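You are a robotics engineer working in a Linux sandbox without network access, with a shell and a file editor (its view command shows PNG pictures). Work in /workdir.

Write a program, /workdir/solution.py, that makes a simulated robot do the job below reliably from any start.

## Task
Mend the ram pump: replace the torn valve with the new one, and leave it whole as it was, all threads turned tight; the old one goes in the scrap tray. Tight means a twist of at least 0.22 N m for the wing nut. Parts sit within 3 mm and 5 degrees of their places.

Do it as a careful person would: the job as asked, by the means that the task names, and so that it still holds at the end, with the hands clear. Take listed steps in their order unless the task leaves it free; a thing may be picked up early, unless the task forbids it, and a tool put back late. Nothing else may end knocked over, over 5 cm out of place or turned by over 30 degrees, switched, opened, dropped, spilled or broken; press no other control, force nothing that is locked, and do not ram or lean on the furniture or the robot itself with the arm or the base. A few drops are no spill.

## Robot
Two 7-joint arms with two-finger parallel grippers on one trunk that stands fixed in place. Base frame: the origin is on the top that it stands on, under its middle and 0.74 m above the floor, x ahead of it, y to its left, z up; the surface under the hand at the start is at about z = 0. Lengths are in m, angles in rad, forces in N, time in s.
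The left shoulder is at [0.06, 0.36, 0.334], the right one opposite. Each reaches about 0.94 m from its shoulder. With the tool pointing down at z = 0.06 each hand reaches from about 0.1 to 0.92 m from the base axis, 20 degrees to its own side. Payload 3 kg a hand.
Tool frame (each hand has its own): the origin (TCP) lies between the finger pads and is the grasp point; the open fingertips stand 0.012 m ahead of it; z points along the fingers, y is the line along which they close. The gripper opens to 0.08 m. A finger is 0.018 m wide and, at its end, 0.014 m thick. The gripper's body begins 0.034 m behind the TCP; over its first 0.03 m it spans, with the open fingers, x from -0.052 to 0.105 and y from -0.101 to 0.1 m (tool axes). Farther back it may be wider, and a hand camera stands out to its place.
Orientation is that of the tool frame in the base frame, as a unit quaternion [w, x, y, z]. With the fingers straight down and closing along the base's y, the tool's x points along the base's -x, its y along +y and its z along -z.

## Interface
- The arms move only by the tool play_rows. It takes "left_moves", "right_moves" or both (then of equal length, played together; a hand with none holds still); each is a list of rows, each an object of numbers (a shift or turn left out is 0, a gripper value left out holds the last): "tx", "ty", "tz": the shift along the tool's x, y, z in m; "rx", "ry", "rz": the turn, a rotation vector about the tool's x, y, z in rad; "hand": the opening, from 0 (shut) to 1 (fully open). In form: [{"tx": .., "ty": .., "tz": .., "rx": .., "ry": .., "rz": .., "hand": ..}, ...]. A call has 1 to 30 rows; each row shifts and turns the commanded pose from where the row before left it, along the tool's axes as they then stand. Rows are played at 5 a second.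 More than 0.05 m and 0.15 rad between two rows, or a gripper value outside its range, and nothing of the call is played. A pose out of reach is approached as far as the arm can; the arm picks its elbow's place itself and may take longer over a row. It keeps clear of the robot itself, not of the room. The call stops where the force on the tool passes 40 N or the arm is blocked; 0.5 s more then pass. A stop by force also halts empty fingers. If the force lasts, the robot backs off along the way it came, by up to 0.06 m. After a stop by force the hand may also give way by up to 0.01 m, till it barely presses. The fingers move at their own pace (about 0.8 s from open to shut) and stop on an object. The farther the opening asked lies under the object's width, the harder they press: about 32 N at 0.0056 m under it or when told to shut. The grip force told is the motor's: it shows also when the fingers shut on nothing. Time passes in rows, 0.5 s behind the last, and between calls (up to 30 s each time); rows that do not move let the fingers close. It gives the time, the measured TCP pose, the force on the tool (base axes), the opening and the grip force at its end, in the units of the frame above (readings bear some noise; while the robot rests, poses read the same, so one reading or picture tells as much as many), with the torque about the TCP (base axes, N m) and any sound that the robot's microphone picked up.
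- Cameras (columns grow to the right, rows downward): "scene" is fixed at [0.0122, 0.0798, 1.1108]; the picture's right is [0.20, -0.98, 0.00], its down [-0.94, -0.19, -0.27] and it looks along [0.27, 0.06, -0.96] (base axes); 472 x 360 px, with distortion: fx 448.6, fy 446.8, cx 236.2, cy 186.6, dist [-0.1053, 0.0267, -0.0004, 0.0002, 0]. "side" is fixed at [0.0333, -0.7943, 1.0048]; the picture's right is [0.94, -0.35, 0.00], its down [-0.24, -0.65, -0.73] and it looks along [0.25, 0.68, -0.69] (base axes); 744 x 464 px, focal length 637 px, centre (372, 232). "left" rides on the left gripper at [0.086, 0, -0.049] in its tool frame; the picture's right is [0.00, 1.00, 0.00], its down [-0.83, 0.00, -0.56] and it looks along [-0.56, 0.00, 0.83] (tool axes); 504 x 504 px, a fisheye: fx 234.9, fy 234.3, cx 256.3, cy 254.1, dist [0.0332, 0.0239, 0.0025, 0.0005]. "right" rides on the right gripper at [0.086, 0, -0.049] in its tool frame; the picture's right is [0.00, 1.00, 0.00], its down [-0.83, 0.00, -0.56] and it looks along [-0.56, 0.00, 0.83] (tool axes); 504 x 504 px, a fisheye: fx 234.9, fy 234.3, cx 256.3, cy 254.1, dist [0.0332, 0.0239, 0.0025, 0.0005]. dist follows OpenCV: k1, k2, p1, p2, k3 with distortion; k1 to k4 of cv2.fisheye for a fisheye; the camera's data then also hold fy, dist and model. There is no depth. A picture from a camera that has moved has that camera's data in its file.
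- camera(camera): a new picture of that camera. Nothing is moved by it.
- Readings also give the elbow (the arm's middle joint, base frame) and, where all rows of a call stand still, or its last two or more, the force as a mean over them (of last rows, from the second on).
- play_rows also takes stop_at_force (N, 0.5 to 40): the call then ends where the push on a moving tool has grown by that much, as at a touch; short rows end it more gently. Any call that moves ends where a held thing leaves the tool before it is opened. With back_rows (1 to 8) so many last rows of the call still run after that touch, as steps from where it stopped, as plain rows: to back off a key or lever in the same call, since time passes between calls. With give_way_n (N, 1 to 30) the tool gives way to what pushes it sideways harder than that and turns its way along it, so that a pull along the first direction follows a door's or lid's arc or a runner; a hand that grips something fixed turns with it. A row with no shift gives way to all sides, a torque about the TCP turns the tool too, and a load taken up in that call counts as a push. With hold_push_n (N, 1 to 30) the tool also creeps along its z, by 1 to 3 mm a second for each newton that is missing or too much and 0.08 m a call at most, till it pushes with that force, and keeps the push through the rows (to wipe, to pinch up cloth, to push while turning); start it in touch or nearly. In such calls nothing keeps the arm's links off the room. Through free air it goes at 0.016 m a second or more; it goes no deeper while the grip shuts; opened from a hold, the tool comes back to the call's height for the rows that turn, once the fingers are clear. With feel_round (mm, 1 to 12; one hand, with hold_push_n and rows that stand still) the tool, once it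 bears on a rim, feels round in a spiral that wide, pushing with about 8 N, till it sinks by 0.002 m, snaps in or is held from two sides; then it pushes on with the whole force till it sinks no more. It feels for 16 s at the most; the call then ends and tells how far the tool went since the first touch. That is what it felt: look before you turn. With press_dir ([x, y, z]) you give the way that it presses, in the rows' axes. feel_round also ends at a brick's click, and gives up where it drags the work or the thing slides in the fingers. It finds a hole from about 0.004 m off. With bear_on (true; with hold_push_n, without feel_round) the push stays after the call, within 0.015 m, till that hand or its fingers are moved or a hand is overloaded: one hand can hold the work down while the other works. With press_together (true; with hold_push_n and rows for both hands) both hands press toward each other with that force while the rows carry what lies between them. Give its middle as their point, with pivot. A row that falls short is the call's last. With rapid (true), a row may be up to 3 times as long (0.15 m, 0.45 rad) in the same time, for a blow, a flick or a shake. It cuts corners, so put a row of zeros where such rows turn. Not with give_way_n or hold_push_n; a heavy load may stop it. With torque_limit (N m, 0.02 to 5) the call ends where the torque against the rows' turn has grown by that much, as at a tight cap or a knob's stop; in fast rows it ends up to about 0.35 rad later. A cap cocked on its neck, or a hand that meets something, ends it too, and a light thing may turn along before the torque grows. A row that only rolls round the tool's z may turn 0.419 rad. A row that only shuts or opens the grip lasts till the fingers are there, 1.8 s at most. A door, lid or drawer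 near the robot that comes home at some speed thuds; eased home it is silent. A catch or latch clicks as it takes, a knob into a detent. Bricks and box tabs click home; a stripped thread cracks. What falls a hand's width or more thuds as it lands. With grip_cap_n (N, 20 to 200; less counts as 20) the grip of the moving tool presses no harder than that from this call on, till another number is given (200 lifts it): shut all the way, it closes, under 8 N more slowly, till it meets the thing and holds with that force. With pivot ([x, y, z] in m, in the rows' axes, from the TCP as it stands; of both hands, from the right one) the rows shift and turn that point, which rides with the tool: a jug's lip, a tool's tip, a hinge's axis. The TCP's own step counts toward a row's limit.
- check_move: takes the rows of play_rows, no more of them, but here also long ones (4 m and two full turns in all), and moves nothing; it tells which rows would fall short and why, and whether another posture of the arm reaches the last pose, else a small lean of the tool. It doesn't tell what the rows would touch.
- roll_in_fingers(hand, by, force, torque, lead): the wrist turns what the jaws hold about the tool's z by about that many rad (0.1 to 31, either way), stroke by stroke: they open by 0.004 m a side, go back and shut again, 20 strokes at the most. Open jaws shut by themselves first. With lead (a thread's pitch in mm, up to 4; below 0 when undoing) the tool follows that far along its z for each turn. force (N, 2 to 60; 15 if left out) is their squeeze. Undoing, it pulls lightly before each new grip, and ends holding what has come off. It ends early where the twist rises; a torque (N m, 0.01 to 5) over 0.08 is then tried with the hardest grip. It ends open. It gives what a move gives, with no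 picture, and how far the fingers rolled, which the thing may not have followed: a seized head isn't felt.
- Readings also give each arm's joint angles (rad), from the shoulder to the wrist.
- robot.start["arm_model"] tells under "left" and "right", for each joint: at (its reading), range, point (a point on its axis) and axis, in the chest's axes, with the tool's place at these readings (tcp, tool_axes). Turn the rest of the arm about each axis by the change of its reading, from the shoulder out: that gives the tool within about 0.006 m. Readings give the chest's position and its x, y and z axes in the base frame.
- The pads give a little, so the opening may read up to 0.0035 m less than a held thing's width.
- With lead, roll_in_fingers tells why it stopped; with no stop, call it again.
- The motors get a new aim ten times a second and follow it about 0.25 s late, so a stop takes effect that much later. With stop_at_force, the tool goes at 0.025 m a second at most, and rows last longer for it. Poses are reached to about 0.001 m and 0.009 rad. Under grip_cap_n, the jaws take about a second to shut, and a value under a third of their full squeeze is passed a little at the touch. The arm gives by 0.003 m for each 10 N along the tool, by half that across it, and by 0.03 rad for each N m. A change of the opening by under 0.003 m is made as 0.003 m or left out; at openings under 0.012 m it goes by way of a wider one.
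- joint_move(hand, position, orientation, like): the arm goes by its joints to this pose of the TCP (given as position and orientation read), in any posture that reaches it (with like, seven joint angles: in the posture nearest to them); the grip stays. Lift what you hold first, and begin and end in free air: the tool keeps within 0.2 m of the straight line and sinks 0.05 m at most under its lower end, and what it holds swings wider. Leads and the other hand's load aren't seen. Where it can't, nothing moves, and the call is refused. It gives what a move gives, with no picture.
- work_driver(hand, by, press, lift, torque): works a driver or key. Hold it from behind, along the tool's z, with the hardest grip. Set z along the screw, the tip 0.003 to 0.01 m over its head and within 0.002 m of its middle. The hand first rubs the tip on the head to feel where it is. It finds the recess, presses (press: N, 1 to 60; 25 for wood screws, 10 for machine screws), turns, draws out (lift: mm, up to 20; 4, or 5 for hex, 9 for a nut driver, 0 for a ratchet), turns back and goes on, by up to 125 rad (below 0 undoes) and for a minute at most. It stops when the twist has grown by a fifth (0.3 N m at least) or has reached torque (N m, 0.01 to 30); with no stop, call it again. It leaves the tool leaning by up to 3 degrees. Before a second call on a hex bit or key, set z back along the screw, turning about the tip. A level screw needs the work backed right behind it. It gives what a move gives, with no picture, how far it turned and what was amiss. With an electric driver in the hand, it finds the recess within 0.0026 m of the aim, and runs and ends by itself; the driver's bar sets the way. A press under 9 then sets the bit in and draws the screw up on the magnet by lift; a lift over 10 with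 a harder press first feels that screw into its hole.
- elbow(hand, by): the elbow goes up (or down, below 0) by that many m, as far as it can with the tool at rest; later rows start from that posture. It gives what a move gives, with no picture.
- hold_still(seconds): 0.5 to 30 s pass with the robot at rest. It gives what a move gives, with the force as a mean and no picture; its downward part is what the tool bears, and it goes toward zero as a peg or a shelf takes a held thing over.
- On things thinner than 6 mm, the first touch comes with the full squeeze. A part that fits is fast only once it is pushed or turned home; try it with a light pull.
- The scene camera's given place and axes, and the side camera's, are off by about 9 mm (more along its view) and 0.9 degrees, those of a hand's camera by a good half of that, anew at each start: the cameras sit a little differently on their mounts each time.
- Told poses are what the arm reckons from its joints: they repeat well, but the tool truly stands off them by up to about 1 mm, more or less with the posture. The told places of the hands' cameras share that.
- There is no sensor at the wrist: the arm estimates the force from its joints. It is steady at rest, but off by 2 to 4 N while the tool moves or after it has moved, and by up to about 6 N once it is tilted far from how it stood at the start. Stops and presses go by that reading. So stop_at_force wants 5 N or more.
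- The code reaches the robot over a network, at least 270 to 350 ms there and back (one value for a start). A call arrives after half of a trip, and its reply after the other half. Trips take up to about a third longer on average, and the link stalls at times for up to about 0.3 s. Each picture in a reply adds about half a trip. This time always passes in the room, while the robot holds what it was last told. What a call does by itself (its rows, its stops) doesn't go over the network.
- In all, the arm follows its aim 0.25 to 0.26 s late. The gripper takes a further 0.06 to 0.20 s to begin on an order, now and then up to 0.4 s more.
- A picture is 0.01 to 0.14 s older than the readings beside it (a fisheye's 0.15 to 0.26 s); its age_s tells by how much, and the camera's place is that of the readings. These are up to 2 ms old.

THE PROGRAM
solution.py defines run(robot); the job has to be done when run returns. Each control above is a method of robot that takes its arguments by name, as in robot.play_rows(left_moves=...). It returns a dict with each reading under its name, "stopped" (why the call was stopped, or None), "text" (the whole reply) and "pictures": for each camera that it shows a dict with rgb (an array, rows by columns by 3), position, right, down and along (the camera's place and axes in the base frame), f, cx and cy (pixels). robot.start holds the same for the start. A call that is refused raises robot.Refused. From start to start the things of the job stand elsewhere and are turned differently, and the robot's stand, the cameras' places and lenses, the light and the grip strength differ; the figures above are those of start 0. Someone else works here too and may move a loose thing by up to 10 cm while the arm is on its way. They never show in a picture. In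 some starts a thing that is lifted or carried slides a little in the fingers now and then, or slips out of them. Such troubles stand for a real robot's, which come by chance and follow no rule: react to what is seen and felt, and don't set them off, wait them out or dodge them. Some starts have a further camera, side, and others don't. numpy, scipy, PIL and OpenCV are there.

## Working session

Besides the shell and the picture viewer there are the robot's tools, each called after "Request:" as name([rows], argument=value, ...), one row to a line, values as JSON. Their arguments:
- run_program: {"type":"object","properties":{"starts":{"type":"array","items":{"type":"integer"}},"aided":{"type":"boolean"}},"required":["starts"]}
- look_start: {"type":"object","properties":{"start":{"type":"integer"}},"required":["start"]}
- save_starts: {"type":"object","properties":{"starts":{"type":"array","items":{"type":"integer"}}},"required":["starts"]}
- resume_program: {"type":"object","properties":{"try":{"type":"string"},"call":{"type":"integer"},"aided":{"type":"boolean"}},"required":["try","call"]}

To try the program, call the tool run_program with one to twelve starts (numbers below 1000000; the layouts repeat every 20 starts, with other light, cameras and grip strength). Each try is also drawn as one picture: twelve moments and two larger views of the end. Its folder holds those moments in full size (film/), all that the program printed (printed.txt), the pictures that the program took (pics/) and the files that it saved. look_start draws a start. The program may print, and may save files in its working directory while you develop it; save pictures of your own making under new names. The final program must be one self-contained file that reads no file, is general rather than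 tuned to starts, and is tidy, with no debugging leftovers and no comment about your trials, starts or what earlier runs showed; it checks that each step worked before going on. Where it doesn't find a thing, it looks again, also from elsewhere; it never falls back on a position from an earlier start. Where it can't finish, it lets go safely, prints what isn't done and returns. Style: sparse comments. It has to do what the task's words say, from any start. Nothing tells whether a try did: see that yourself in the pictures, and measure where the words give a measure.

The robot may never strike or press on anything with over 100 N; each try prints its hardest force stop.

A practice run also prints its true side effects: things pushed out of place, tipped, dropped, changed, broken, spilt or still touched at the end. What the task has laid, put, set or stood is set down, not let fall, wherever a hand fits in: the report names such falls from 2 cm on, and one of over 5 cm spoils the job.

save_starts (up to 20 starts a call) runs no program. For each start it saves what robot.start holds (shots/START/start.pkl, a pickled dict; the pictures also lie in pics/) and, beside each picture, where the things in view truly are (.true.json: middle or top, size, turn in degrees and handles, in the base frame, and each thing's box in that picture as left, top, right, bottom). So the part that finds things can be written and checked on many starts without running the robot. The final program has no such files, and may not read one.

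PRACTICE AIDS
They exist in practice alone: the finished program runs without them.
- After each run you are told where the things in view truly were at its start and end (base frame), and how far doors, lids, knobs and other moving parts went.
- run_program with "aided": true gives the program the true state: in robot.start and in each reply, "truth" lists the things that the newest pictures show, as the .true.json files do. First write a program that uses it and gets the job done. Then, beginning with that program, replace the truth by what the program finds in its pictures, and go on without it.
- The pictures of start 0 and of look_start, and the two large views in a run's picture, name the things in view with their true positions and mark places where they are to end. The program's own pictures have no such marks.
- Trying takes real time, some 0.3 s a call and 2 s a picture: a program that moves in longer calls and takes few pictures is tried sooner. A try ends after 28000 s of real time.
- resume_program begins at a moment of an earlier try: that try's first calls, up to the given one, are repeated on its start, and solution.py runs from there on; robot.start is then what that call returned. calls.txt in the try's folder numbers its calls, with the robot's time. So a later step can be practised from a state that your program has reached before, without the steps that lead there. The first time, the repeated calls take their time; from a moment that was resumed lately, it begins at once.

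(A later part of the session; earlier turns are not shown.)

```bash
cd /workdir && cat src/b_shapes.py src/c_vision.py src/d_arm.py
```

```text
# ---------------------------------------------------------------- shapes (in mm, origin under the middle)

def ring(r, z, x=0.0, n=24):
    a = np.arange(n) * 2 * np.pi / n
    return np.c_[x + r * np.cos(a), r * np.sin(a), np.full(n, z)]


def lathe(*profile, x=0.0):
    return np.vstack([ring(r * 1.005, z, x) for r, z in profile])


def box(xs, ys, zs):
    return np.array(list(itertools.product(xs, ys, zs)), float)


class Shape:
    """Convex solids, and further lines given as (points, outward normal)."""

    def __init__(self, solids, lines=(), step=1.0):
        self.solids, self.lines = solids, list(lines)
        self.planes, edges = [], []
        for corners in solids:
            hull = ConvexHull(corners)
            self.planes.append(np.unique(hull.equations.round(6), axis=0) * [1, 1, 1, MM])
            normals = hull.equations[:, :3]
            for i, face in enumerate(hull.simplices):
                for k, j in enumerate(hull.neighbors[i]):
                    if j > i and normals[i] @ normals[j] < 0.99999:
                        edges.append((*corners[np.delete(face, k)], normals[i], normals[j], normals[i] @ normals[j] < 0.8))
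        for points, normal in lines:
            points = np.array(points, float)
            edges += [(a, b, normal, normal, True) for a, b in zip(points, points[1:])]
        rows = []
        for a, b, left, right, sharp in edges:
            length = norm(b - a)
            n = max(1, round(length / step))
            rows += [np.r_[(a + t * (b - a)) * MM, (b - a) / length, left, right, sharp, length * MM / n]
                     for t in (np.arange(n) + 0.5) / n]
        self.rows = np.array(rows)
        self.points = self.rows[:, :3]

    def hides(self, P, eye):
        hidden = np.zeros(len(P), bool)
        for planes in self.planes:
            a = P @ planes[:, :3].T + planes[:, 3] + 0.2 * MM
            b = planes[:, :3] @ eye + planes[:, 3] + 0.2 * MM
            t = a / (a - b + 1e-12)
            enter = np.where((a > 0) & (b <= 0), t, 0).max(1)
            leave = np.where((a <= 0) & (b > 0), t, 1).min(1)
            hidden |= (enter < leave) & ~((a > 0) & (b > 0)).any(1)
        return hidden

    def edges(self, eye):
        """Points, directions and lengths of the edges that show from the eye."""
        rows = self.rows
        left, right = (((eye - self.points) * rows[:, k:k + 3]).sum(1) > 0 for k in (6, 9))
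        rows = rows[(left != right) | (left & (rows[:, 12] > 0))]
        rows = rows[~self.hides(rows[:, :3], eye)]
        return rows[:, :3], rows[:, 3:6], rows[:, 13]


def hole(r, z, x=0.0, side=1):
    points = ring(r, z, x)
    return np.vstack([points, points[:1]]), side * UP


def raised(shape, z):
    return ([corners + z * UP for corners in shape.solids],
            [(points + z * UP, normal) for points, normal in shape.lines])


STUD_X, SEAT_Z, YOKE_Z, NUT_Z, STUD_TOP = 55, 70, 182, 192, 202.5
WING = ((6, 1), (19.7, 10.5), (19.7, 21), (12.3, 21), (6, 8.7))
NUT = Shape([lathe((8.3, 0), (8.2, 11))]
            + [np.array([(s * r, y, z) for r, z in WING for y in (-1.5, 1.5)]) for s in (1, -1)],
            [hole(3.8, 11), hole(3.8, 0, side=-1)], 0.7)
VALVE = Shape([lathe((18, 0), (18, 3.9)), lathe((7.6, 3.9), (7.6, 21.8))],
              [hole(3.2, 21.8), hole(3.2, 0, side=-1)], 0.8)
YOKE = Shape([box((-70, 70), (-15, 15), (0, 10))],
             [hole(r, z, x, side) for r, x in ((4.75, -STUD_X), (9.6, 0), (4.75, STUD_X))
              for z, side in ((10, 1), (0, -1))], 1.2)
DOME = Shape([lathe((35.3, 0), (35.3, 5.3)),
              lathe((28.8, 5.3), (28.8, 92.6), (26.2, 102), (19.5, 108), (12.7, 112)),
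              lathe((8.8, 112), (8.8, 122), (7, 124))], step=1.5)
PUMP = Shape(raised(YOKE, YOKE_Z)[0] + raised(DOME, SEAT_Z)[0]
             + [lathe((8.3, NUT_Z), (8.2, NUT_Z + 11), x=x) for x in (-STUD_X, STUD_X)],
             raised(YOKE, YOKE_Z)[1], 1.5)
PLATE = box((-120, 130), (-55, 55), (0, 10))
CASTING = Shape([lathe((r, a), (r, b))[:, ::-1] + 30 * UP for r, a, b in ((18, -130, 102), (21, -142, -130), (14, -163, -142))]
                + [lathe((40, 58.5), (40, SEAT_Z)), box((-67, 67), (-12, 12), (58, SEAT_Z)), lathe((3, SEAT_Z), (3, 94.5)),
                   lathe((22, 30), (22, 80), x=102), lathe((14, 88), (14, 107), x=102),
                   lathe((6, -70), (6, -30))[:, [0, 2, 1]] + 45 * UP]
                + [lathe((4, SEAT_Z), (4, STUD_TOP), x=x) for x in (-STUD_X, STUD_X)]
                + [lathe((7, 10), (7, 24), x=x) + [0, y, 0] for x in (-104, 114) for y in (-39, 39)], step=3)
RIM = [(x + 8 * np.cos(a), y + 8 * np.sin(a)) for k, (x, y) in enumerate(((56, 41), (-56, 41), (-56, -41), (56, -41)))
       for a in (k + np.linspace(0, 1, 4)) * np.pi / 2]
TRAY = Shape([], [([(x, y, 28) for x, y in RIM + RIM[:1]], UP)], 3)


def finger_solids(width):
    a = width / MM / 2 - 0.3
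    solids = []
    for s in (1, -1):
        solids += [box((-9.5, 9.5), (s * a, s * (a + 14.5)), (-6.5, 11.5)),
                   np.vstack([box((-9.5, 9.5), (s * (a + 8), s * (a + 14.5)), [-6]),
                              box((-11, 11), (s * (a + 16), s * (a + 27)), [-30])])]
    return Shape(solids, step=6)


def finger_lines(width):
    a = width / MM / 2
    lines = (((9, 3, 9.3), (9, 11, 9.3)), ((9, 9.5, 8), (9, 9.6, -4)),
             ((7, 8.5, -6), (-7, 8.5, -6)), ((-8.2, 2, -6), (-8.2, 7, -6)))
    return Shape([], [([(x, s * (a + y), z) for x, y, z in line], -UP) for line in lines for s in (1, -1)], 0.8)


# ---------------------------------------------------------------- vision

MOUNT = frame((0.0861, 0, -0.0489), np.array([[0, 1, 0], [-0.8271, 0, -0.562], [-0.562, 0, 0.8271]]).T)


def sample(image, uv, how=cv2.INTER_LINEAR):
    flat = uv.reshape(-1, 2).astype(np.float32)
    rows = -(-len(flat) // 1024)
    out = cv2.remap(image, np.resize(flat, (max(rows, 1), 1024, 2)), None, how)
    return out.reshape(-1, *image.shape[2:])[:len(flat)].reshape(*uv.shape[:-1], *image.shape[2:])


class View:
    """One picture of the hand's fisheye camera."""

    def __init__(self, picture, width, mount):
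        self.focal = np.array([picture['f'], picture.get('fy', picture['f'])])
        self.centre = np.array([picture['cx'], picture['cy']])
        self.dist = list(picture['dist'][:4])
        axes = Rotation.from_matrix(np.array([picture[k] for k in ('right', 'down', 'along')]).T).as_matrix()
        self.tool = frame(picture['position'], axes) @ inv(MOUNT)
        self.mount, self.width, self.fingers = mount, width, finger_solids(width)
        rgb = cv2.GaussianBlur(picture['rgb'].astype(np.float32), (0, 0), 0.7)
        r, g, b = np.moveaxis(np.sqrt(rgb / 255 + 0.01), 2, 0)
        self.features = np.dstack([(r + g + b) / 3, 2.5 * (r - g), 2.5 * (b - (r + g) / 2)])
        v, u = np.indices(r.shape)
        self.inside = (np.hypot(u - self.centre[0], v - self.centre[1]) < 262) & (v < 400)
        self.open = self.inside & (v < 305)
        self.tints = self.classify(rgb + 4)
        self.grain = {}

    def classify(self, rgb):
        """Colour masks, judged against the colour of the table's wood."""
        a, b = np.log(rgb[..., 0] / rgb[..., 1]), np.log(rgb[..., 2] / rgb[..., 1])
        brown = self.open & (a > 0.08) & (a < 0.5) & (b < -0.1) & (b > -0.6)
        a0, b0 = (np.median(a[brown]), np.median(b[brown])) if brown.sum() > 500 else (0.23, -0.29)
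        a, b = a - a0, b - b0
        pale = (b - a) / (a0 - b0)
        masks = dict(wood=(abs(a) < 0.14) & (pale < 0.22) & (b > -0.22),
                     red=(a > 0.3) & (a + b > 0.15),
                     brass=(b < -0.3) & (a + b < -0.2) & (a > -0.2),
                     grey=(pale > 0.22) & (a > -0.38))
        return {name: (mask & self.inside).astype(np.float32) for name, mask in masks.items()}

    @property
    def camera(self):
        return self.tool @ self.mount

    def pixels(self, Q):
        r = np.maximum(np.hypot(Q[..., 0], Q[..., 1]), 1e-9)
        angle = np.minimum(np.arctan2(r, Q[..., 2]), 1.5)
        radius = angle * np.polyval(self.dist[::-1] + [1], angle * angle)
        return Q[..., :2] * (radius / r)[..., None] * self.focal + self.centre

    def project(self, P):
        return self.pixels(apply(inv(self.camera), P))

    def contour(self, shape, T, screens=None):
        """The shape's visible edges at pose T: points, pixels, normals and weights."""
        eye = self.camera[:3, 3]
        P, along, length = shape.edges(apply(inv(T), eye))
        placed = apply(T, P)
        uv = self.project(placed)
        keep = sample(self.inside.astype(np.float32), uv) > 0.99
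        for screen, pose in [] if screens is None else [(self.fingers, self.tool), *screens]:
            keep &= ~screen.hides(apply(inv(pose), placed), apply(inv(pose), eye))
        tangent = (self.project(apply(T, P + 1e-4 * along)) - uv) * 1e4
        scale = norm(tangent, axis=1) + 1e-9
        normal = tangent[:, ::-1] * [-1, 1] / scale[:, None]
        return P[keep], uv[keep], normal[keep], np.minimum(scale * length, 3)[keep]

    def support(self, uv, normal, blur):
        """How clearly an edge with this normal runs through each pixel, from -1 to 1."""
        if blur not in self.grain:
            gx, gy = (cv2.Sobel(self.features, cv2.CV_32F, *order, scale=0.25) for order in ((1, 0), (0, 1)))
            grain = np.dstack([(gx * gx - gy * gy).sum(2), (2 * gx * gy).sum(2)])
            grain /= (gx * gx + gy * gy).sum(2)[..., None] + 0.06 ** 2
            self.grain[blur] = cv2.GaussianBlur(grain, (0, 0), blur)
        nx, ny = normal.T
        return (sample(self.grain[blur], uv) * np.c_[nx * nx - ny * ny, 2 * nx * ny]).sum(-1)

    def snap(self, uv, normal, radius):
        """The nearest clear edge along each normal, and its weight."""
        s = np.arange(-2 * radius - 3, 2 * radius + 4) / 2
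        profile = sample(self.features, uv[:, None] + normal[:, None] * s[:, None], cv2.INTER_CUBIC)
        slope, s = norm(profile[:, 4:] - profile[:, :-4], axis=2), s[3:-3]
        before, peak, after = slope[:, :-2], slope[:, 1:-1], slope[:, 2:]
        score = ((peak >= before) & (peak > after)) * np.minimum(peak, 0.12) * np.exp(-(s / radius) ** 2)
        best = np.arange(len(uv)), score.argmax(1)
        before, peak, after, found = before[best], peak[best], after[best], score[best] > 0
        offset = s[best[1]] + found * 0.25 * (after - before) / np.maximum(2 * peak - before - after, 1e-6)
        return uv + normal * offset[:, None], found * np.clip((peak - 0.02) / 0.05, 0, 1)


def adjust(sights, spread, radii=(3, 2, 2, 1.5, 1.5)):
    """Least squares on edges. A sight is (view, shape, pose as a function of x, screens); x has this prior spread."""
    x = np.zeros(len(spread))
    for radius in radii:
        slopes, misses, weights = [], [], []
        for view, shape, pose, screens in sights:
            P, uv, normal, length = view.contour(shape, pose(x * spread), screens)
            edge, clear = view.snap(uv, normal, radius)
            moved = [view.project(apply(pose((x + 0.01 * e) * spread), P)) for e in np.eye(len(x))]
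            slopes.append(np.array([((m - uv) * normal).sum(1) / 0.01 for m in moved]).T)
            misses.append(((uv - edge) * normal).sum(1))
            weights.append(clear * length)
        J, miss, weight = (np.concatenate(k) for k in (slopes, misses, weights))
        step = np.zeros(len(x))
        for _ in range(6):
            Jw = J.T * 0.2 * weight / (1 + ((miss + J @ step) / (0.35 * radius)) ** 2)
            step = -np.linalg.solve(Jw @ J + np.eye(len(x)), Jw @ miss + x)
        x += step
    return x * spread


def refine(views, shape, T, spread, screens=(), about=None):
    """Fits a pose. The spread (mm along and degrees round the axes of the frame `about`) says how free it is."""
    about = frame(T[:3, 3]) if about is None else about
    rest = inv(about) @ T

    def pose(x):
        return about @ frame(x[:3], x[3:]) @ rest
    return pose(adjust([(view, shape, pose, screens) for view in views], np.array(spread) * np.repeat([MM, DEG], 3)))


def match(views, shape, T, screens=(), shifts=np.zeros((1, 3)), blur=0.5):
    """The mean edge support of the shape at pose T, for each shift of it."""
    total, count = np.zeros(len(shifts)), 10.0
    for view in views:
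        P, _, normal, weight = view.contour(shape, T, screens)
        some = slice(None, None, 1 + len(P) * len(shifts) // 60000)
        total += view.support(view.project(apply(T, P[some]) + shifts[:, None]), normal[some], blur) @ weight[some]
        count += weight[some].sum()
    return total / count


def grid(step, *reach):
    return box(*(np.arange(-(r // step), r // step + 1) * step for r in reach)) * MM


def search(views, shape, poses, shifts, refit, screens=(), blur=1.5, tries=4):
    """Tries each pose at each shift and refits the likeliest. Returns the best pose and its support."""
    scores = np.array([match(views, shape, T, screens, shifts, blur) for T in poses])
    found = []
    for _ in range(tries):
        i, k = np.unravel_index(scores.argmax(), scores.shape)
        T = refit(shifted(poses[i], shifts[k]))
        found.append((T, match(views, shape, T, screens)[0]))
        scores[i, norm(shifts - shifts[k], axis=1) < 3.1 * MM] = -1
    return max(found, key=lambda pair: pair[1])


def poll(views, votes, P, screens):
    """The mean vote of the views that have P in the open."""
    total = count = 0.0
    for view, vote in zip(views, votes):
        clear = view.open.astype(np.uint8)
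        for shape, T in screens:
            for corners in shape.solids:
                cv2.fillConvexPoly(clear, cv2.convexHull(view.project(apply(T, corners * MM)).round().astype(np.int32)), 0)
        seen = sample(cv2.erode(clear, None).astype(np.float32), view.project(P))
        total, count = total + seen * vote, count + seen
    return total / np.maximum(count, 1)


def share(views, tint, P, screens=()):
    return poll(views, (sample(view.tints[tint], view.project(P)) for view in views), P, screens)


def change(views, earlier, P, screens):
    def vote(view, old):
        gain = np.median(old.features[old.open, 0] / view.features[old.open, 0])
        now, uv = gain * sample(view.features, view.project(P)), old.project(P)
        low, high = (sample(bound(old.features, None), uv) for bound in (cv2.erode, cv2.dilate))
        return np.minimum(norm(now - np.clip(now, low, high), axis=-1) / 0.06, 1)
    return poll(views, map(vote, views, earlier), P, screens)


def calibrate(views, pump=None):
    """Corrects the camera's mount, which all views share, by the fingers and, if given, the pump."""
    mount = views[0].mount
    fingers = [finger_lines(view.width) for view in views]
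    if pump is None:
        shifts = grid(1, 12, 12, 12)
        score = sum(match([v], lines, v.tool, None, shifts @ v.tool[:3, :3].T, 1.0) for v, lines in zip(views, fingers))
        mount[:3, 3] -= shifts[score.argmax()]

    def seen(view, T):
        return lambda x: view.tool @ inv(frame(x[:3], x[3:6])) @ inv(view.tool) @ T(x)

    def body(x):
        return pump @ frame(x[6:9], x[9] * UP)
    sights = [(v, lines, seen(v, lambda x, v=v: v.tool), None) for v, lines in zip(views, fingers)]
    sights += [] if pump is None else [(v, PUMP, seen(v, body), ()) for v in views]
    turn = 0.01 * DEG if pump is None else DEG
    x = adjust(sights, np.array([3 * MM] * 3 + [turn] * 3 + [4 * MM] * 3 + [3 * DEG]), (5, 4, 3, 3, 2, 2, 1.5, 1.5))
    mount[:] = frame(x[:3], x[3:6]) @ mount
    return None if pump is None else body(x)


# ---------------------------------------------------------------- the arm

FULL_OPENING = 0.08
NEUTRAL = dict(position=[0.38, -0.15, 0.46], orientation=[0, 0, 1, 0], like=[0.6, -0.4, 0, 2.1, 0, 1.4, 0.6])


class Arm:
    def __init__(self, robot, side):
        self.robot, self.side, self.state = robot, side, robot.start
        chest = frame(self.state['chest position'], np.array(self.state['chest axes']).T)
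        self.shoulder = apply(chest, self.state['arm_model'][side]['point'][1])
        self.mount = MOUNT.copy()
        self.offsets = []

    def read(self, name):
        return np.array(self.state[f'{self.side}_{name}'])

    @property
    def pose(self):
        offset = np.median(self.offsets[-9:], axis=0) if self.offsets else 0
        return frame(self.read('position') + offset, Rotation.from_quat(np.roll(self.read('orientation'), -1)).as_matrix())

    @property
    def width(self):
        return float(self.read('width'))

    def easy_yaw(self, p):
        """The yaw at which the last joint is in the middle of its range."""
        return np.arctan2(p[1] - self.shoulder[1], p[0] - self.shoulder[0]) + 45 * DEG

    def split(self, T):
        """A pose as position, lean and unwrapped yaw."""
        lean, middle = swing(-UP, T[:3, 2]), self.easy_yaw(T[:3, 3])
        return np.r_[T[:3, 3], lean, middle + wrap(heading(frame(turn=-lean) @ T @ DOWN) - middle)]

    @staticmethod
    def join(x):
        return frame(x[:3], x[3:6]) @ spin(x[6]) @ DOWN

    def path(self, start, goals, step=0.04, turn=0.14):
        poses = [start]
        for goal in goals:
            a, b = self.split(poses[-1]), self.split(goal)
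            n = int(max(norm((b - a)[:3]) / step, (norm((b - a)[3:6]) + abs(b[6] - a[6])) / turn)) + 1
            poses += map(self.join, np.linspace(a, b, n + 1)[1:])
        return poses

    @staticmethod
    def rows(poses):
        steps = [inv(a) @ b for a, b in zip(poses, poses[1:])]
        return [dict(zip(('tx', 'ty', 'tz', 'rx', 'ry', 'rz'), map(float, np.r_[d[:3, 3], rotvec(d)]))) for d in steps]

    def play(self, rows, **options):
        """Returns why the rows were stopped, or None."""
        for k in range(0, len(rows), 30):
            self.state = self.robot.play_rows(**{f'{self.side}_moves': rows[k:k + 30]}, **options)
            if self.state['stopped']:
                return self.state['stopped']
        return None

    def must(self, rows, **options):
        stopped = self.play(rows, **options)
        if stopped:
            raise Trouble(f'a move was stopped: {stopped}')

    def reaches(self, *goals):
        rows = self.rows(self.path(self.pose, goals[:-3:1 + len(goals) // 22] + goals[-3:], 0.4, 1))
        return f'{self.side} hand would fall short' not in self.robot.check_move(**{f'{self.side}_moves': rows[:30]})

    def miss(self, goal):
        error = inv(self.pose) @ goal
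        return max(norm(error[:3, 3]), 0.05 * norm(rotvec(error)))

    def move(self, *goals, step=0.04, within=3 * MM):
        poses = self.path(self.pose, goals, step)
        for stretch in (poses[k:k + 31] for k in range(0, len(poses) - 1, 30)):
            self.must(self.rows(stretch))
            if self.miss(stretch[-1]) > 0.015:
                raise Trouble('the arm fell short of its way')
        for _ in range(3):
            if self.miss(goals[-1]) < within:
                break
            self.must(self.rows(self.path(self.pose, goals[-1:], step)))
        if self.miss(goals[-1]) > 5 * MM:
            raise Trouble('a pose was not reached')

    def touch(self, goal, force=6, step=4 * MM):
        """Goes toward the goal until it meets something; tells whether it did."""
        return bool(self.play(self.rows(self.path(self.pose, [goal], step)), stop_at_force=force))

    def rise(self, height, step=0.01):
        self.move(shifted(self.pose, height * UP), step=step)

    def back_off(self, distance):
        self.move(self.pose @ frame((0, 0, -distance)), step=0.02)

    def unwind(self):
        """The shoulder's first and third joints can drift against each other toward their ends; this sets them back."""
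        first, _, third = self.read('joint angles')[:3]
        if abs(first) > 2.0 or abs(third) > 1.2:
            self.play(self.rows(self.path(self.pose, [shifted(self.pose, (NEUTRAL['position'][2] - self.pose[2, 3]) * UP)])))
            if self.pose[2, 3] > 0.4:
                with contextlib.suppress(self.robot.Refused):
                    self.state = self.robot.joint_move(hand=self.side, **NEUTRAL)

    def grip(self, opening):
        self.play([dict(hand=float(min(opening / FULL_OPENING, 1)))])

    def outline(self, T, opening):
        return apply(T, finger_points(opening)), apply(T, PALM), wrist_points(T, self.shoulder)

    def look(self):
        self.must([{}])
        view = View(self.robot.camera(camera=self.side)['pictures'][self.side], self.width, self.mount)
        self.offsets.append(view.tool[:3, 3] - self.read('position'))
        return view


WRIST = 0.052
PALM = np.vstack([box(np.linspace(-22, 22, 6), np.linspace(-101, 101, 24), [-34]),
                  box((-32, 32), np.linspace(-101, 101, 24), (-55, -75, -100)),
                  box(np.linspace(30, 106, 10), np.linspace(-18, 18, 5), (-34, -75)),
                  box((-52, -42), np.linspace(-18, 18, 5), (-50, -70, -90))]
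                 + [ring(48, z) for z in (-110, -135, -160, -190)]) * MM


def finger_points(opening):
    a = opening / MM / 2
    return np.vstack([box(xs, [s * (a + y) for s in (1, -1) for y in ys], zs) for xs, ys, zs in
                      (((-9, 0, 9), (0, 7, 14), (12, 3, -6)), ((-11, 0, 11), (10, 19, 27), [-20]))]) * MM


def wrist_points(T, shoulder):
    """The middles of balls that cover the wrist, for elbows that lie roughly over the line to the shoulder."""
    along = T[:3, 2]
    top = T[:3, 3] - 0.207 * along
    angles = np.arctan2(*(shoulder - top)[1::-1]) + np.array([-25, 0, 25]) * DEG
    forearm = np.c_[np.cos(angles), np.sin(angles), np.zeros(3)]
    out = forearm - np.outer(forearm @ along, along)
    out /= norm(out, axis=1, keepdims=True)
    across = np.cross(along, out)
    return top + np.vstack([0.088 * out + s * across for s in np.linspace(-0.07, 0.07, 7)]
                           + [0.044 * out, 0.088 * out + 0.07 * (forearm + UP)])
```

```bash
cd /workdir && cat src/e_bench.py src/f_parts.py src/g_bench.py
```

```text
# ---------------------------------------------------------------- maps of the bench

CELL = 0.003
CELLS = box(np.arange(280) * CELL, np.arange(-190, 200) * CELL, [0]).reshape(280, 390, 3)
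NODES = CELLS[::5, ::5].reshape(-1, 3)
LINKS = cKDTree(NODES).query_pairs(12 * CELL, output_type='ndarray').T


def cell(P):
    index = np.clip(np.rint((P - CELLS[0, 0])[..., :2] / CELL), 0, np.array(CELLS.shape[:2]) - 1).astype(int)
    return index[..., 0], index[..., 1]


def distance(mask):
    return ndimage.distance_transform_edt(~mask) * CELL


def footprint(points):
    mask = np.zeros(CELLS.shape[:2], np.uint8)
    cv2.fillConvexPoly(mask, cv2.convexHull(np.stack(cell(points)[::-1], 1).astype(np.int32)), 1)
    return mask > 0


def relief(solids, T):
    return np.max([footprint(P) * P[:, 2].max() for P in (apply(T, corners * MM) for corners in solids)], axis=0)


def carve(views):
    """How high each cell may be filled: up to the first place through which some view shows bare wood."""
    P = CELLS[::2, ::2, None] + np.arange(0.006, 0.28, 0.012)[:, None] * UP
    solid = np.ones(P.shape[:3], bool)
    for view in views:
        labels = ndimage.label(cv2.erode(view.tints['wood'], np.ones((7, 7))))[0]
        wide = (labels > 0) & (np.bincount(labels.ravel())[labels] > 1000)
        wood = cv2.dilate(wide.astype(np.float32), np.ones((5, 5)))
        solid[solid] = sample(wood * view.open, view.project(P[solid])) < 0.5
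    heights = ndimage.grey_closing(ndimage.grey_opening(np.cumprod(solid, 2).sum(2) * 0.012, 3), 5)
    return np.kron(heights, np.ones((2, 2)))


def patches(votes, radius):
    """The middles of the patches of about this radius, the clearest first."""
    near, far = (ndimage.gaussian_filter(votes ** 2, k * radius / CELL) for k in (0.55, 1.3))
    score = near - far
    peaks = (score == ndimage.maximum_filter(score, int(2 * radius / CELL))) & (score > 0.02)
    return CELLS[peaks][np.argsort(-score[peaks])]


class Room:
    """The free space over a map of heights."""

    def __init__(self, heights):
        self.heights, self.tops = heights.astype(np.float32), {}

    def lack(self, P, margin):
        """How far the points must rise to be above everything within this margin of them."""
        n = 2 * round(margin / CELL) + 1
        if n not in self.tops:
            self.tops[n] = cv2.dilate(self.heights, cv2.getStructuringElement(cv2.MORPH_ELLIPSE, (n, n)))
        return (self.tops[n][cell(P)] - P[..., 2]).max()

    def hand_lack(self, outline, margin):
        fingers, palm, wrist = outline
        return max(self.lack(fingers, margin / 2), self.lack(palm, margin) + margin / 2,
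                   self.lack(wrist, WRIST + margin) + WRIST + margin / 2)

    def ways(self, start, avoid):
        """For each node the cost of the most open way from the start, and the node before it."""
        crowding = (weight * ndimage.gaussian_filter(1.0 * mask, reach / CELL) for weight, mask, reach in
                    ((20, self.heights > 0.006, 0.03), (30, self.heights > 0.05, 0.06), (100, avoid, 0.01)))
        toll = 1 + sum(crowding)[cell(NODES)]
        a, b = LINKS
        graph = csr_matrix((apart(NODES[a], NODES[b]) * (toll[a] + toll[b]) / 2, (a, b)), (len(NODES),) * 2)
        return dijkstra(graph, False, apart(NODES, start).argmin(), True)

    def way(self, start, goal, avoid):
        before, nodes = self.ways(goal, avoid)[1], [apart(NODES, start).argmin()]
        while before[nodes[-1]] >= 0:
            nodes.append(before[nodes[-1]])
        spots = NODES[nodes]
        return spots + np.linspace(start - spots[0], goal - spots[-1], len(spots))


# ---------------------------------------------------------------- the loose things

Grip = namedtuple('Grip', 'height span opening')
Option = namedtuple('Option', 'pose grip drawback')
LOST, HELD, ASTRAY, PARKED, PERCHED, SEATED = 'lost', 'held', 'astray', 'parked', 'perched', 'seated'


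class Part:
    """In mm: patch, the height and radius of its tint; grips, standing and lying; slides, other places for the fingers;
    lead, how far it slides onto its place. In degrees: rests, the pitch and roll at which it may lie; topple, the tilt
    from which it still falls on its foot; across, the hand's yaw to it, None if it is round."""

    def __init__(self, name, shape, tint, patch, grips=(), slides=(), lead=0, rests=(), topple=180, across=None, soft=False):
        self.name, self.shape, self.tint, self.across, self.soft = name, shape, tint, across, soft
        self.patch, self.lead, self.slides = np.array(patch) * MM, lead * MM, np.array([(0, 0, 0), *slides]) * MM
        self.rests, self.topple = np.array(rests) * DEG, topple * DEG
        self.grips = [Grip(*np.array(grip) * MM) for grip in grips]
        self.radius = norm(shape.points[:, :2], axis=1).max()
        self.small = self.radius < 0.03
        self.pose = self.home = self.grip = self.held = self.last_hold = self.last_place = None
        self.state, self.straight, self.mishaps, self.misses = LOST, False, 0, 0

    @property
    def on_pump(self):
        return self.state in (PERCHED, SEATED)

    def points(self, T=None):
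        return apply(self.pose if T is None else T, self.shape.points)

    def resting(self, p):
        """Every way in which it may stand or lie on the place p."""
        poses = []
        for pitch, roll in [(0, 0), *self.rests]:
            T = frame(turn=(0, pitch, 0)) @ spin(roll)
            T = shifted(T, -foot(self.points(T))) if pitch else T
            period = 360 if abs(np.sin(pitch)) > 0.01 else 1 if self.across is None else 180
            poses += [frame(p, yaw * DEG * UP) @ T for yaw in range(0, period, 15 if self.small else 6)]
        return poses

    def lose(self, place=None):
        self.state, self.pose, self.held, self.last_place = LOST, None, None, place


def wing_nut():
    return Part('wing nut', NUT, 'brass', (10, 18), [(15, 39.4, 56)], lead=3, topple=35, across=90,
                rests=[(91, 90), (91, 72), (91, 108), (124, 90), (52, 37), (52, 143), (180, 0)])


def valve(name, tint, soft):
    return Part(name, VALVE, tint, (6, 24), [(19.5, 15.2, 36), (2, 36, 54)], lead=25, topple=55,
                rests=[(120, 0), (180, 0)], soft=soft)


# ---------------------------------------------------------------- finding things and getting about

SURE = 0.42
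SURVEY = (((0.32, -0.22, 0.42), 0), ((0.28, 0.08, 0.42), 0), ((0.40, 0.12, 0.42), 170), ((0.42, -0.20, 0.42), 170))
SURVEY_SHIFTS = ((0, 0, 0), (0.08, 0.05, 0.02), (0.03, -0.08, -0.03))
REST = (0.36, 0.60, 0.50)
WALL, TALL = 0.43, 0.285
MARGINS = np.array([24, 18, 12, 6, 3]) * MM


class Bench:
    def __init__(self, robot):
        self.arm, self.idle = Arm(robot, 'right'), Arm(robot, 'left')
        self.nuts = [wing_nut(), wing_nut()]
        self.yoke = Part('yoke', YOKE, 'grey', (8, 40), [(13.5, 30, 50)], [(x, 0, 0) for x in (-56, -30, 30, 56)],
                         lead=21, across=0)
        self.dome = Part('air dome', DOME, 'red', (30, 50), [(92.5, 57.6, 80), (89, 57.6, 80)], [(0, 0, -25), (0, 0, -55)],
                         lead=6, rests=[(94, 0)], topple=20)
        self.torn, self.fresh = valve('torn valve', 'grey', False), valve('new valve', 'red', True)
        self.tray = Part('scrap tray', TRAY, 'grey', (20, 60), across=0)
        self.parts = [self.torn, self.fresh, self.dome, self.yoke, *self.nuts]
        self.pump = self.fixed = self.first_views = None
        self.table, self.stocked = 0.0, False
        self.too_near = np.minimum(apart(CELLS, self.arm.shoulder), apart(CELLS, self.idle.shoulder)) < 0.25
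        self.chance = np.random.default_rng(0)

    @property
    def load(self):
        return next((part for part in self.parts if part.state == HELD), None)

    def known(self, but=None):
        return [part for part in self.parts if part is not but and part.state not in (LOST, HELD)]

    def screens(self, but):
        return [(CASTING, self.pump)] + [(part.shape, part.pose) for part in self.known(but)]

    def off_pump(self, P):
        """The distance from the pump's base plate."""
        return norm(np.maximum(abs(apply(inv(self.pump), P)[..., :2]) - PLATE.max(0)[:2] * MM, 0), axis=-1)

    def survey(self, shift):
        self.arm.unwind()
        self.arm.rise(max(0, 0.36 - self.arm.pose[2, 3]), step=0.04)
        views = []
        for p, yaw in SURVEY:
            self.arm.move(tool_at(np.add(p, shift), yaw * DEG))
            views.append(self.arm.look())
        return views

    def circle(self, p, height):
        """Views of a place from four sides, from this height or as near as there is room."""
        arm, room, views = self.arm, self.room(), []
        arm.unwind()
        p = p + (p - arm.shoulder) * max(0.31 / apart(p, arm.shoulder) - 1, 0)
        p[0] = np.clip(p[0], 0.18, self.pump[0, 3] + WALL - 0.14)
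        side = 1 if arm.split(arm.pose)[6] > arm.easy_yaw(arm.pose[:3, 3]) else -1
        for turn in (120, 40, -40, -120):
            T = tool_at((*p[:2], height), arm.easy_yaw(p) + side * turn * DEG)
            T[2, 3] = max(height, self.headroom(T, room))
            poses = self.route(T, room)
            if poses:
                self.follow(poses)
                views.append(arm.look())
        return views

    def find_pump(self):
        arm = self.arm
        self.idle.move(tool_at(self.idle.pose[:3, 3] + 0.03 * UP, 0), tool_at(REST, 0))
        for shift in SURVEY_SHIFTS:
            views = self.survey(shift)
            self.first_views = self.first_views or views[:]
            calibrate(views)
            red = share(views, 'red', CELLS[:, :, None] + np.arange(0.09, 0.175, 0.02)[:, None] * UP).mean(2)
            red = ndimage.gaussian_filter(red, 4)
            if red.max() < 0.3:
                continue
            spot = CELLS[np.unravel_index(red.argmax(), red.shape)]
            for z, yaw, opening in ((0.38, 75, 0.08), (0.27, 75, 0.04), (0.27, -15, 0.02), (0.27, -105, 0.06), (0.38, -105, 0.08)):
                arm.move(tool_at(spot + z * UP, arm.easy_yaw(spot) + yaw * DEG))
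                arm.grip(opening)
                views.append(arm.look())
            close = views[-4:-1]
            pump, _ = search(close, PUMP, [frame(spot, a * UP) for a in np.arange(0, 180, 4) * DEG], grid(2, 16, 16, 0),
                             lambda T: refine(close, PUMP, T, (4, 4, 3, 0, 0, 3)), blur=3, tries=2)
            pump = calibrate(views, calibrate(views, pump))
            if match(close, PUMP, pump)[0] > SURE:
                self.pump = max((pump, pump @ spin(np.pi)), key=lambda T: match(views, CASTING, T, [(PUMP, T)], blur=1)[0])
                self.table = pump[2, 3]
                return views
        raise Stuck('the pump was not found')

    def take_stock(self):
        views = self.find_pump()
        places = [(0, SEAT_Z), (0, SEAT_Z), (0, SEAT_Z), (0, YOKE_Z), (STUD_X, NUT_Z), (-STUD_X, NUT_Z)]
        for part, (x, z) in zip(self.parts, places):
            part.home = self.pump @ frame((x * MM, 0, z * MM))
            if part is not self.fresh:
                part.pose, part.state = part.home, SEATED
        self.chart(views)
        for part in (self.fresh, self.tray):
            views = views + self.hunt(part, views)
        self.chart(views)
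        self.stocked = True

    def locate(self, part, views, p):
        """Searches round p for the part in any attitude."""
        screens = self.screens(part)
        shifts = grid(2, 18, 18, 0) if part.small else grid(3, 33, 33, 0)
        if self.off_pump(p) < part.radius:
            shifts = np.vstack([shifts, shifts + PLATE[:, 2].max() * MM * UP])
        T, support = search(views, part.shape, part.resting(p), shifts,
                            lambda T: refine(views, part.shape, T, (3, 3, 3, 4, 4, 4), screens), screens,
                            blur=1.5 if part.small else 3, tries=6)
        if tilt(T) < 6 * DEG and T[2, 3] < self.table + 2.5 * MM:
            T = refine(views, part.shape, frame((*T[:2, 3], self.table), heading(T) * UP), (2, 2, 0, 0, 0, 2), screens)
        taken = any(other.shape is part.shape and norm((other.pose - T)[:3, 3]) < 0.012 for other in self.known(part))
        return T if support > SURE and not taken else None

    def seen_on_pump(self, part):
        """Looks whether the part is on its pin, ring or studs, home or not."""
        views, screens = self.circle(part.home[:3, 3], 0.25), self.screens(part)
        turns = range(0, 180, 10) if part in self.nuts else [0]
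        T, support = search(views, part.shape, [part.home @ spin(a * DEG) for a in turns], grid(1, 3, 3, 16) + 0.015 * UP,
                            lambda T: refine(views, part.shape, T, (1, 1, 2, 2, 2, 3), screens), screens, blur=1)
        if support > SURE:
            home = norm((T - part.home)[:3, 3]) < 1.5 * MM and tilt(T) < 3 * DEG
            part.pose, part.state = T, SEATED if home else PERCHED
        return support > SURE

    def leads(self, part, views):
        """Places where a thing may be: near where it was, where the bench has changed, where its colour shows."""
        height, radius = part.patch
        P, screens = CELLS + height * UP, self.screens(part) + [(PUMP, self.pump)]
        within = (CELLS[..., 0] < self.pump[0, 3] + WALL) & (CELLS[..., 1] > -0.52) & (apart(CELLS, self.arm.shoulder) < 0.88)
        within &= (self.off_pump(CELLS) > 0.02) | (part is not self.tray)
        for base in (self.arm.shoulder, self.idle.shoulder):
            within &= apart(CELLS, base - [0.06, 0, 0]) > 0.15

        def best(votes, n):
            return [p + self.table * UP for p in patches(votes * within, radius)[:n]]
        if views is None:
            here = self.arm.pose[:3, 3]
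            place, part.last_place = part.last_place, None
            if place is not None:
                yield place
            if self.load is not None:
                yield from best(share(self.circle(here, 0.18), part.tint, P, screens) * (apart(CELLS, here) < 0.2), 2)
            views = self.survey(SURVEY_SHIFTS[0])
            yield from best(change(views, self.first_views, P, screens), 5)
            if part.home is not None:
                yield part.home[:3, 3]
        yield from best(share(views, part.tint, P, screens), 4)
        for shift in SURVEY_SHIFTS[1:]:
            yield from best(share(self.survey(shift), part.tint, P, screens), 4)

    def hunt(self, part, views=None):
        """Finds a thing, beginning with the given views. Returns close views of it."""
        if views is None and part.home is not None and self.off_pump(self.arm.pose[:3, 3]) < 0.03 and self.seen_on_pump(part):
            return []
        for p in self.leads(part, views):
            close = self.circle(p, p[2] + 0.14)
            part.pose = self.locate(part, close, p) if close else None
            if part.pose is not None:
                part.state = ASTRAY
                return close
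        raise Stuck(f'the {part.name} was not found')

    def confirm(self, part, views):
        """Checks that a thing lies about where it should, and corrects its place."""
        screens = self.screens(part) + ([(self.load.shape, views[-1].tool @ self.load.held)] if self.load else [])
        T, support = search(views, part.shape, [part.pose], grid(1, 6, 6, 0),
                            lambda T: refine(views, part.shape, T, (2, 2, 0, 0, 0, 3), screens), screens, blur=1, tries=2)
        if support < SURE:
            part.lose(foot(part.points()))
            raise Trouble(f'the {part.name} is not where it should be')
        part.pose = T

    def chart(self, views):
        """Maps whatever stands about besides the loose things."""
        heights = carve(views)
        wall = CELLS[..., 0] - self.pump[0, 3] - WALL
        heights[(self.off_pump(CELLS) < 0.05) | (wall > -0.08) | (CELLS[..., 1] < -0.5)] = 0
        for part in (self.fresh, self.tray):
            if part.pose is not None:
                heights[distance(footprint(part.points())) < 0.018] = 0
        for base in (self.arm.shoulder, self.idle.shoulder):
            heights[apart(CELLS, base) < 0.15] = 0
        layers = [(wall > 0) * TALL, relief([PLATE, *CASTING.solids], self.pump)]
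        grey = share(views, 'grey', CELLS + 0.02 * UP)
        labels, count = ndimage.label(heights > 0.04)
        # Thin or pale tops do not show, so what stands about counts as tall, and what is wide as taller still.
        for blob in (labels == k + 1 for k in range(count)):
            (x, y), radius = cv2.minEnclosingCircle(CELLS[blob][:, :2].astype(np.float32))
            shadow = 0.08 < x < self.pump[0, 3] and heights[blob].max() < 0.14 and grey[blob].mean() > 0.5
            wide = radius > 0.06 or x < 0.08
            if not shadow:
                layers.append(TALL * footprint(CELLS[blob]) if wide else 0.19 * (apart(CELLS, (x, y, 0)) < radius))
        self.fixed = np.max(layers, axis=0)

    def room(self, but=None):
        layers = [self.fixed] + [relief(part.shape.solids, part.pose) for part in self.known(but)]
        if self.tray.pose is not None:
            rim = footprint(self.tray.points())
            layers.append((rim ^ ndimage.binary_erosion(rim, iterations=3)) * self.tray.points()[:, 2].max())
        return Room(np.max(layers, axis=0).clip(self.table))

    def headroom(self, T, room):
        """The height from which on the hand, turned as in T, passes freely with its load."""
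        outline = self.arm.outline(T, self.arm.width)
        lowest = self.load.points(T @ self.load.held) if self.load else outline[0]
        return T[2, 3] + max(room.hand_lack(outline, 0.018) + 0.01, room.lack(lowest, 0.009) + 0.012,
                             self.table + 0.035 - lowest[:, 2].min())

    def open_way(self, goal, room):
        """A way over open bench; the hand does not turn over the pump."""
        arm, here = self.arm, self.arm.pose
        spots = np.vstack([room.way(here[:3, 3], goal[:3, 3], self.too_near)[1:-1], goal[:3, 3]])
        a, b, gone = arm.split(here), arm.split(goal), np.cumsum(0.01 + (self.off_pump(spots) > 0.04))
        return [arm.join(np.r_[spot, (a + t * (b - a))[3:]]) for spot, t in zip(spots, gone / gone[-1])]

    def route(self, goal, room, *then):
        """A low way to the goal that the arm can follow, or None. A load rather takes the open way."""
        here, ways = self.arm.pose, [[goal]]
        if apart(here[:3, 3], goal[:3, 3]) > 0.08:
            ways.insert(0 if self.load else 1, self.open_way(goal, room))
        for way in ways:
            poses = self.arm.path(here, way, 0.04)
            need = ndimage.maximum_filter1d([self.headroom(T, room) for T in poses], 3)
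            need[[0, -1]] = np.maximum(need[[0, -1]], [here[2, 3], goal[2, 3]])
            z = np.minimum(np.maximum.accumulate(need), np.maximum.accumulate(need[::-1])[::-1])
            poses = [shifted(T, (h - T[2, 3]) * UP) for T, h in zip(poses, z)] + [goal]
            if self.arm.reaches(*poses, *then):
                return poses
        return None

    def follow(self, poses, within=2 * MM):
        if poses is None:
            raise Trouble('the arm finds no way')
        first, *across, last = poses
        if self.arm.miss(first) > 2 * MM:
            self.arm.move(first)
        self.arm.move(*across)
        if self.arm.miss(last) > within:
            self.arm.move(last, step=0.025, within=within)

    def travel(self, goal, within=2 * MM):
        self.follow(self.route(goal, self.room()), within)

    def choose(self, options, part, tries=40, accept=lambda option: True):
        """The best option for which there is room and which the arm reaches, or None. Mishaps shuffle the order."""
        arm, room, rated = self.arm, self.room(part), []
        for option in options:
            T = option.pose
            x = arm.split(T)
            twist = abs(x[6] - arm.easy_yaw(x[:3]))
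            outline = [P - np.array([0, 0.015, 0.04, 0.1])[:, None, None] * T[:3, 2] for P in arm.outline(T, option.grip.opening)]
            if twist < 150 * DEG and room.hand_lack(outline, MARGINS[-1]) < 0.5 * MM:
                margin = next(m for m in MARGINS if room.hand_lack(outline, m) < 0.5 * MM)
                wrist = norm(outline[2].mean(1) - arm.shoulder, axis=1).min()
                cost = 60 * (MARGINS[0] - margin) + 40 * max(0.24 - wrist, 0) + norm(x[3:6]) + 0.05 * twist ** 2
                rated.append((cost + option.drawback + self.chance.uniform(0, 0.4 * part.mishaps), option))
        for _, option in sorted(rated, key=lambda pair: pair[0])[:tries]:
            if accept(option) and self.route(option.pose, room, option.pose @ frame((0, 0, -0.1))):
                return option
        return None
```

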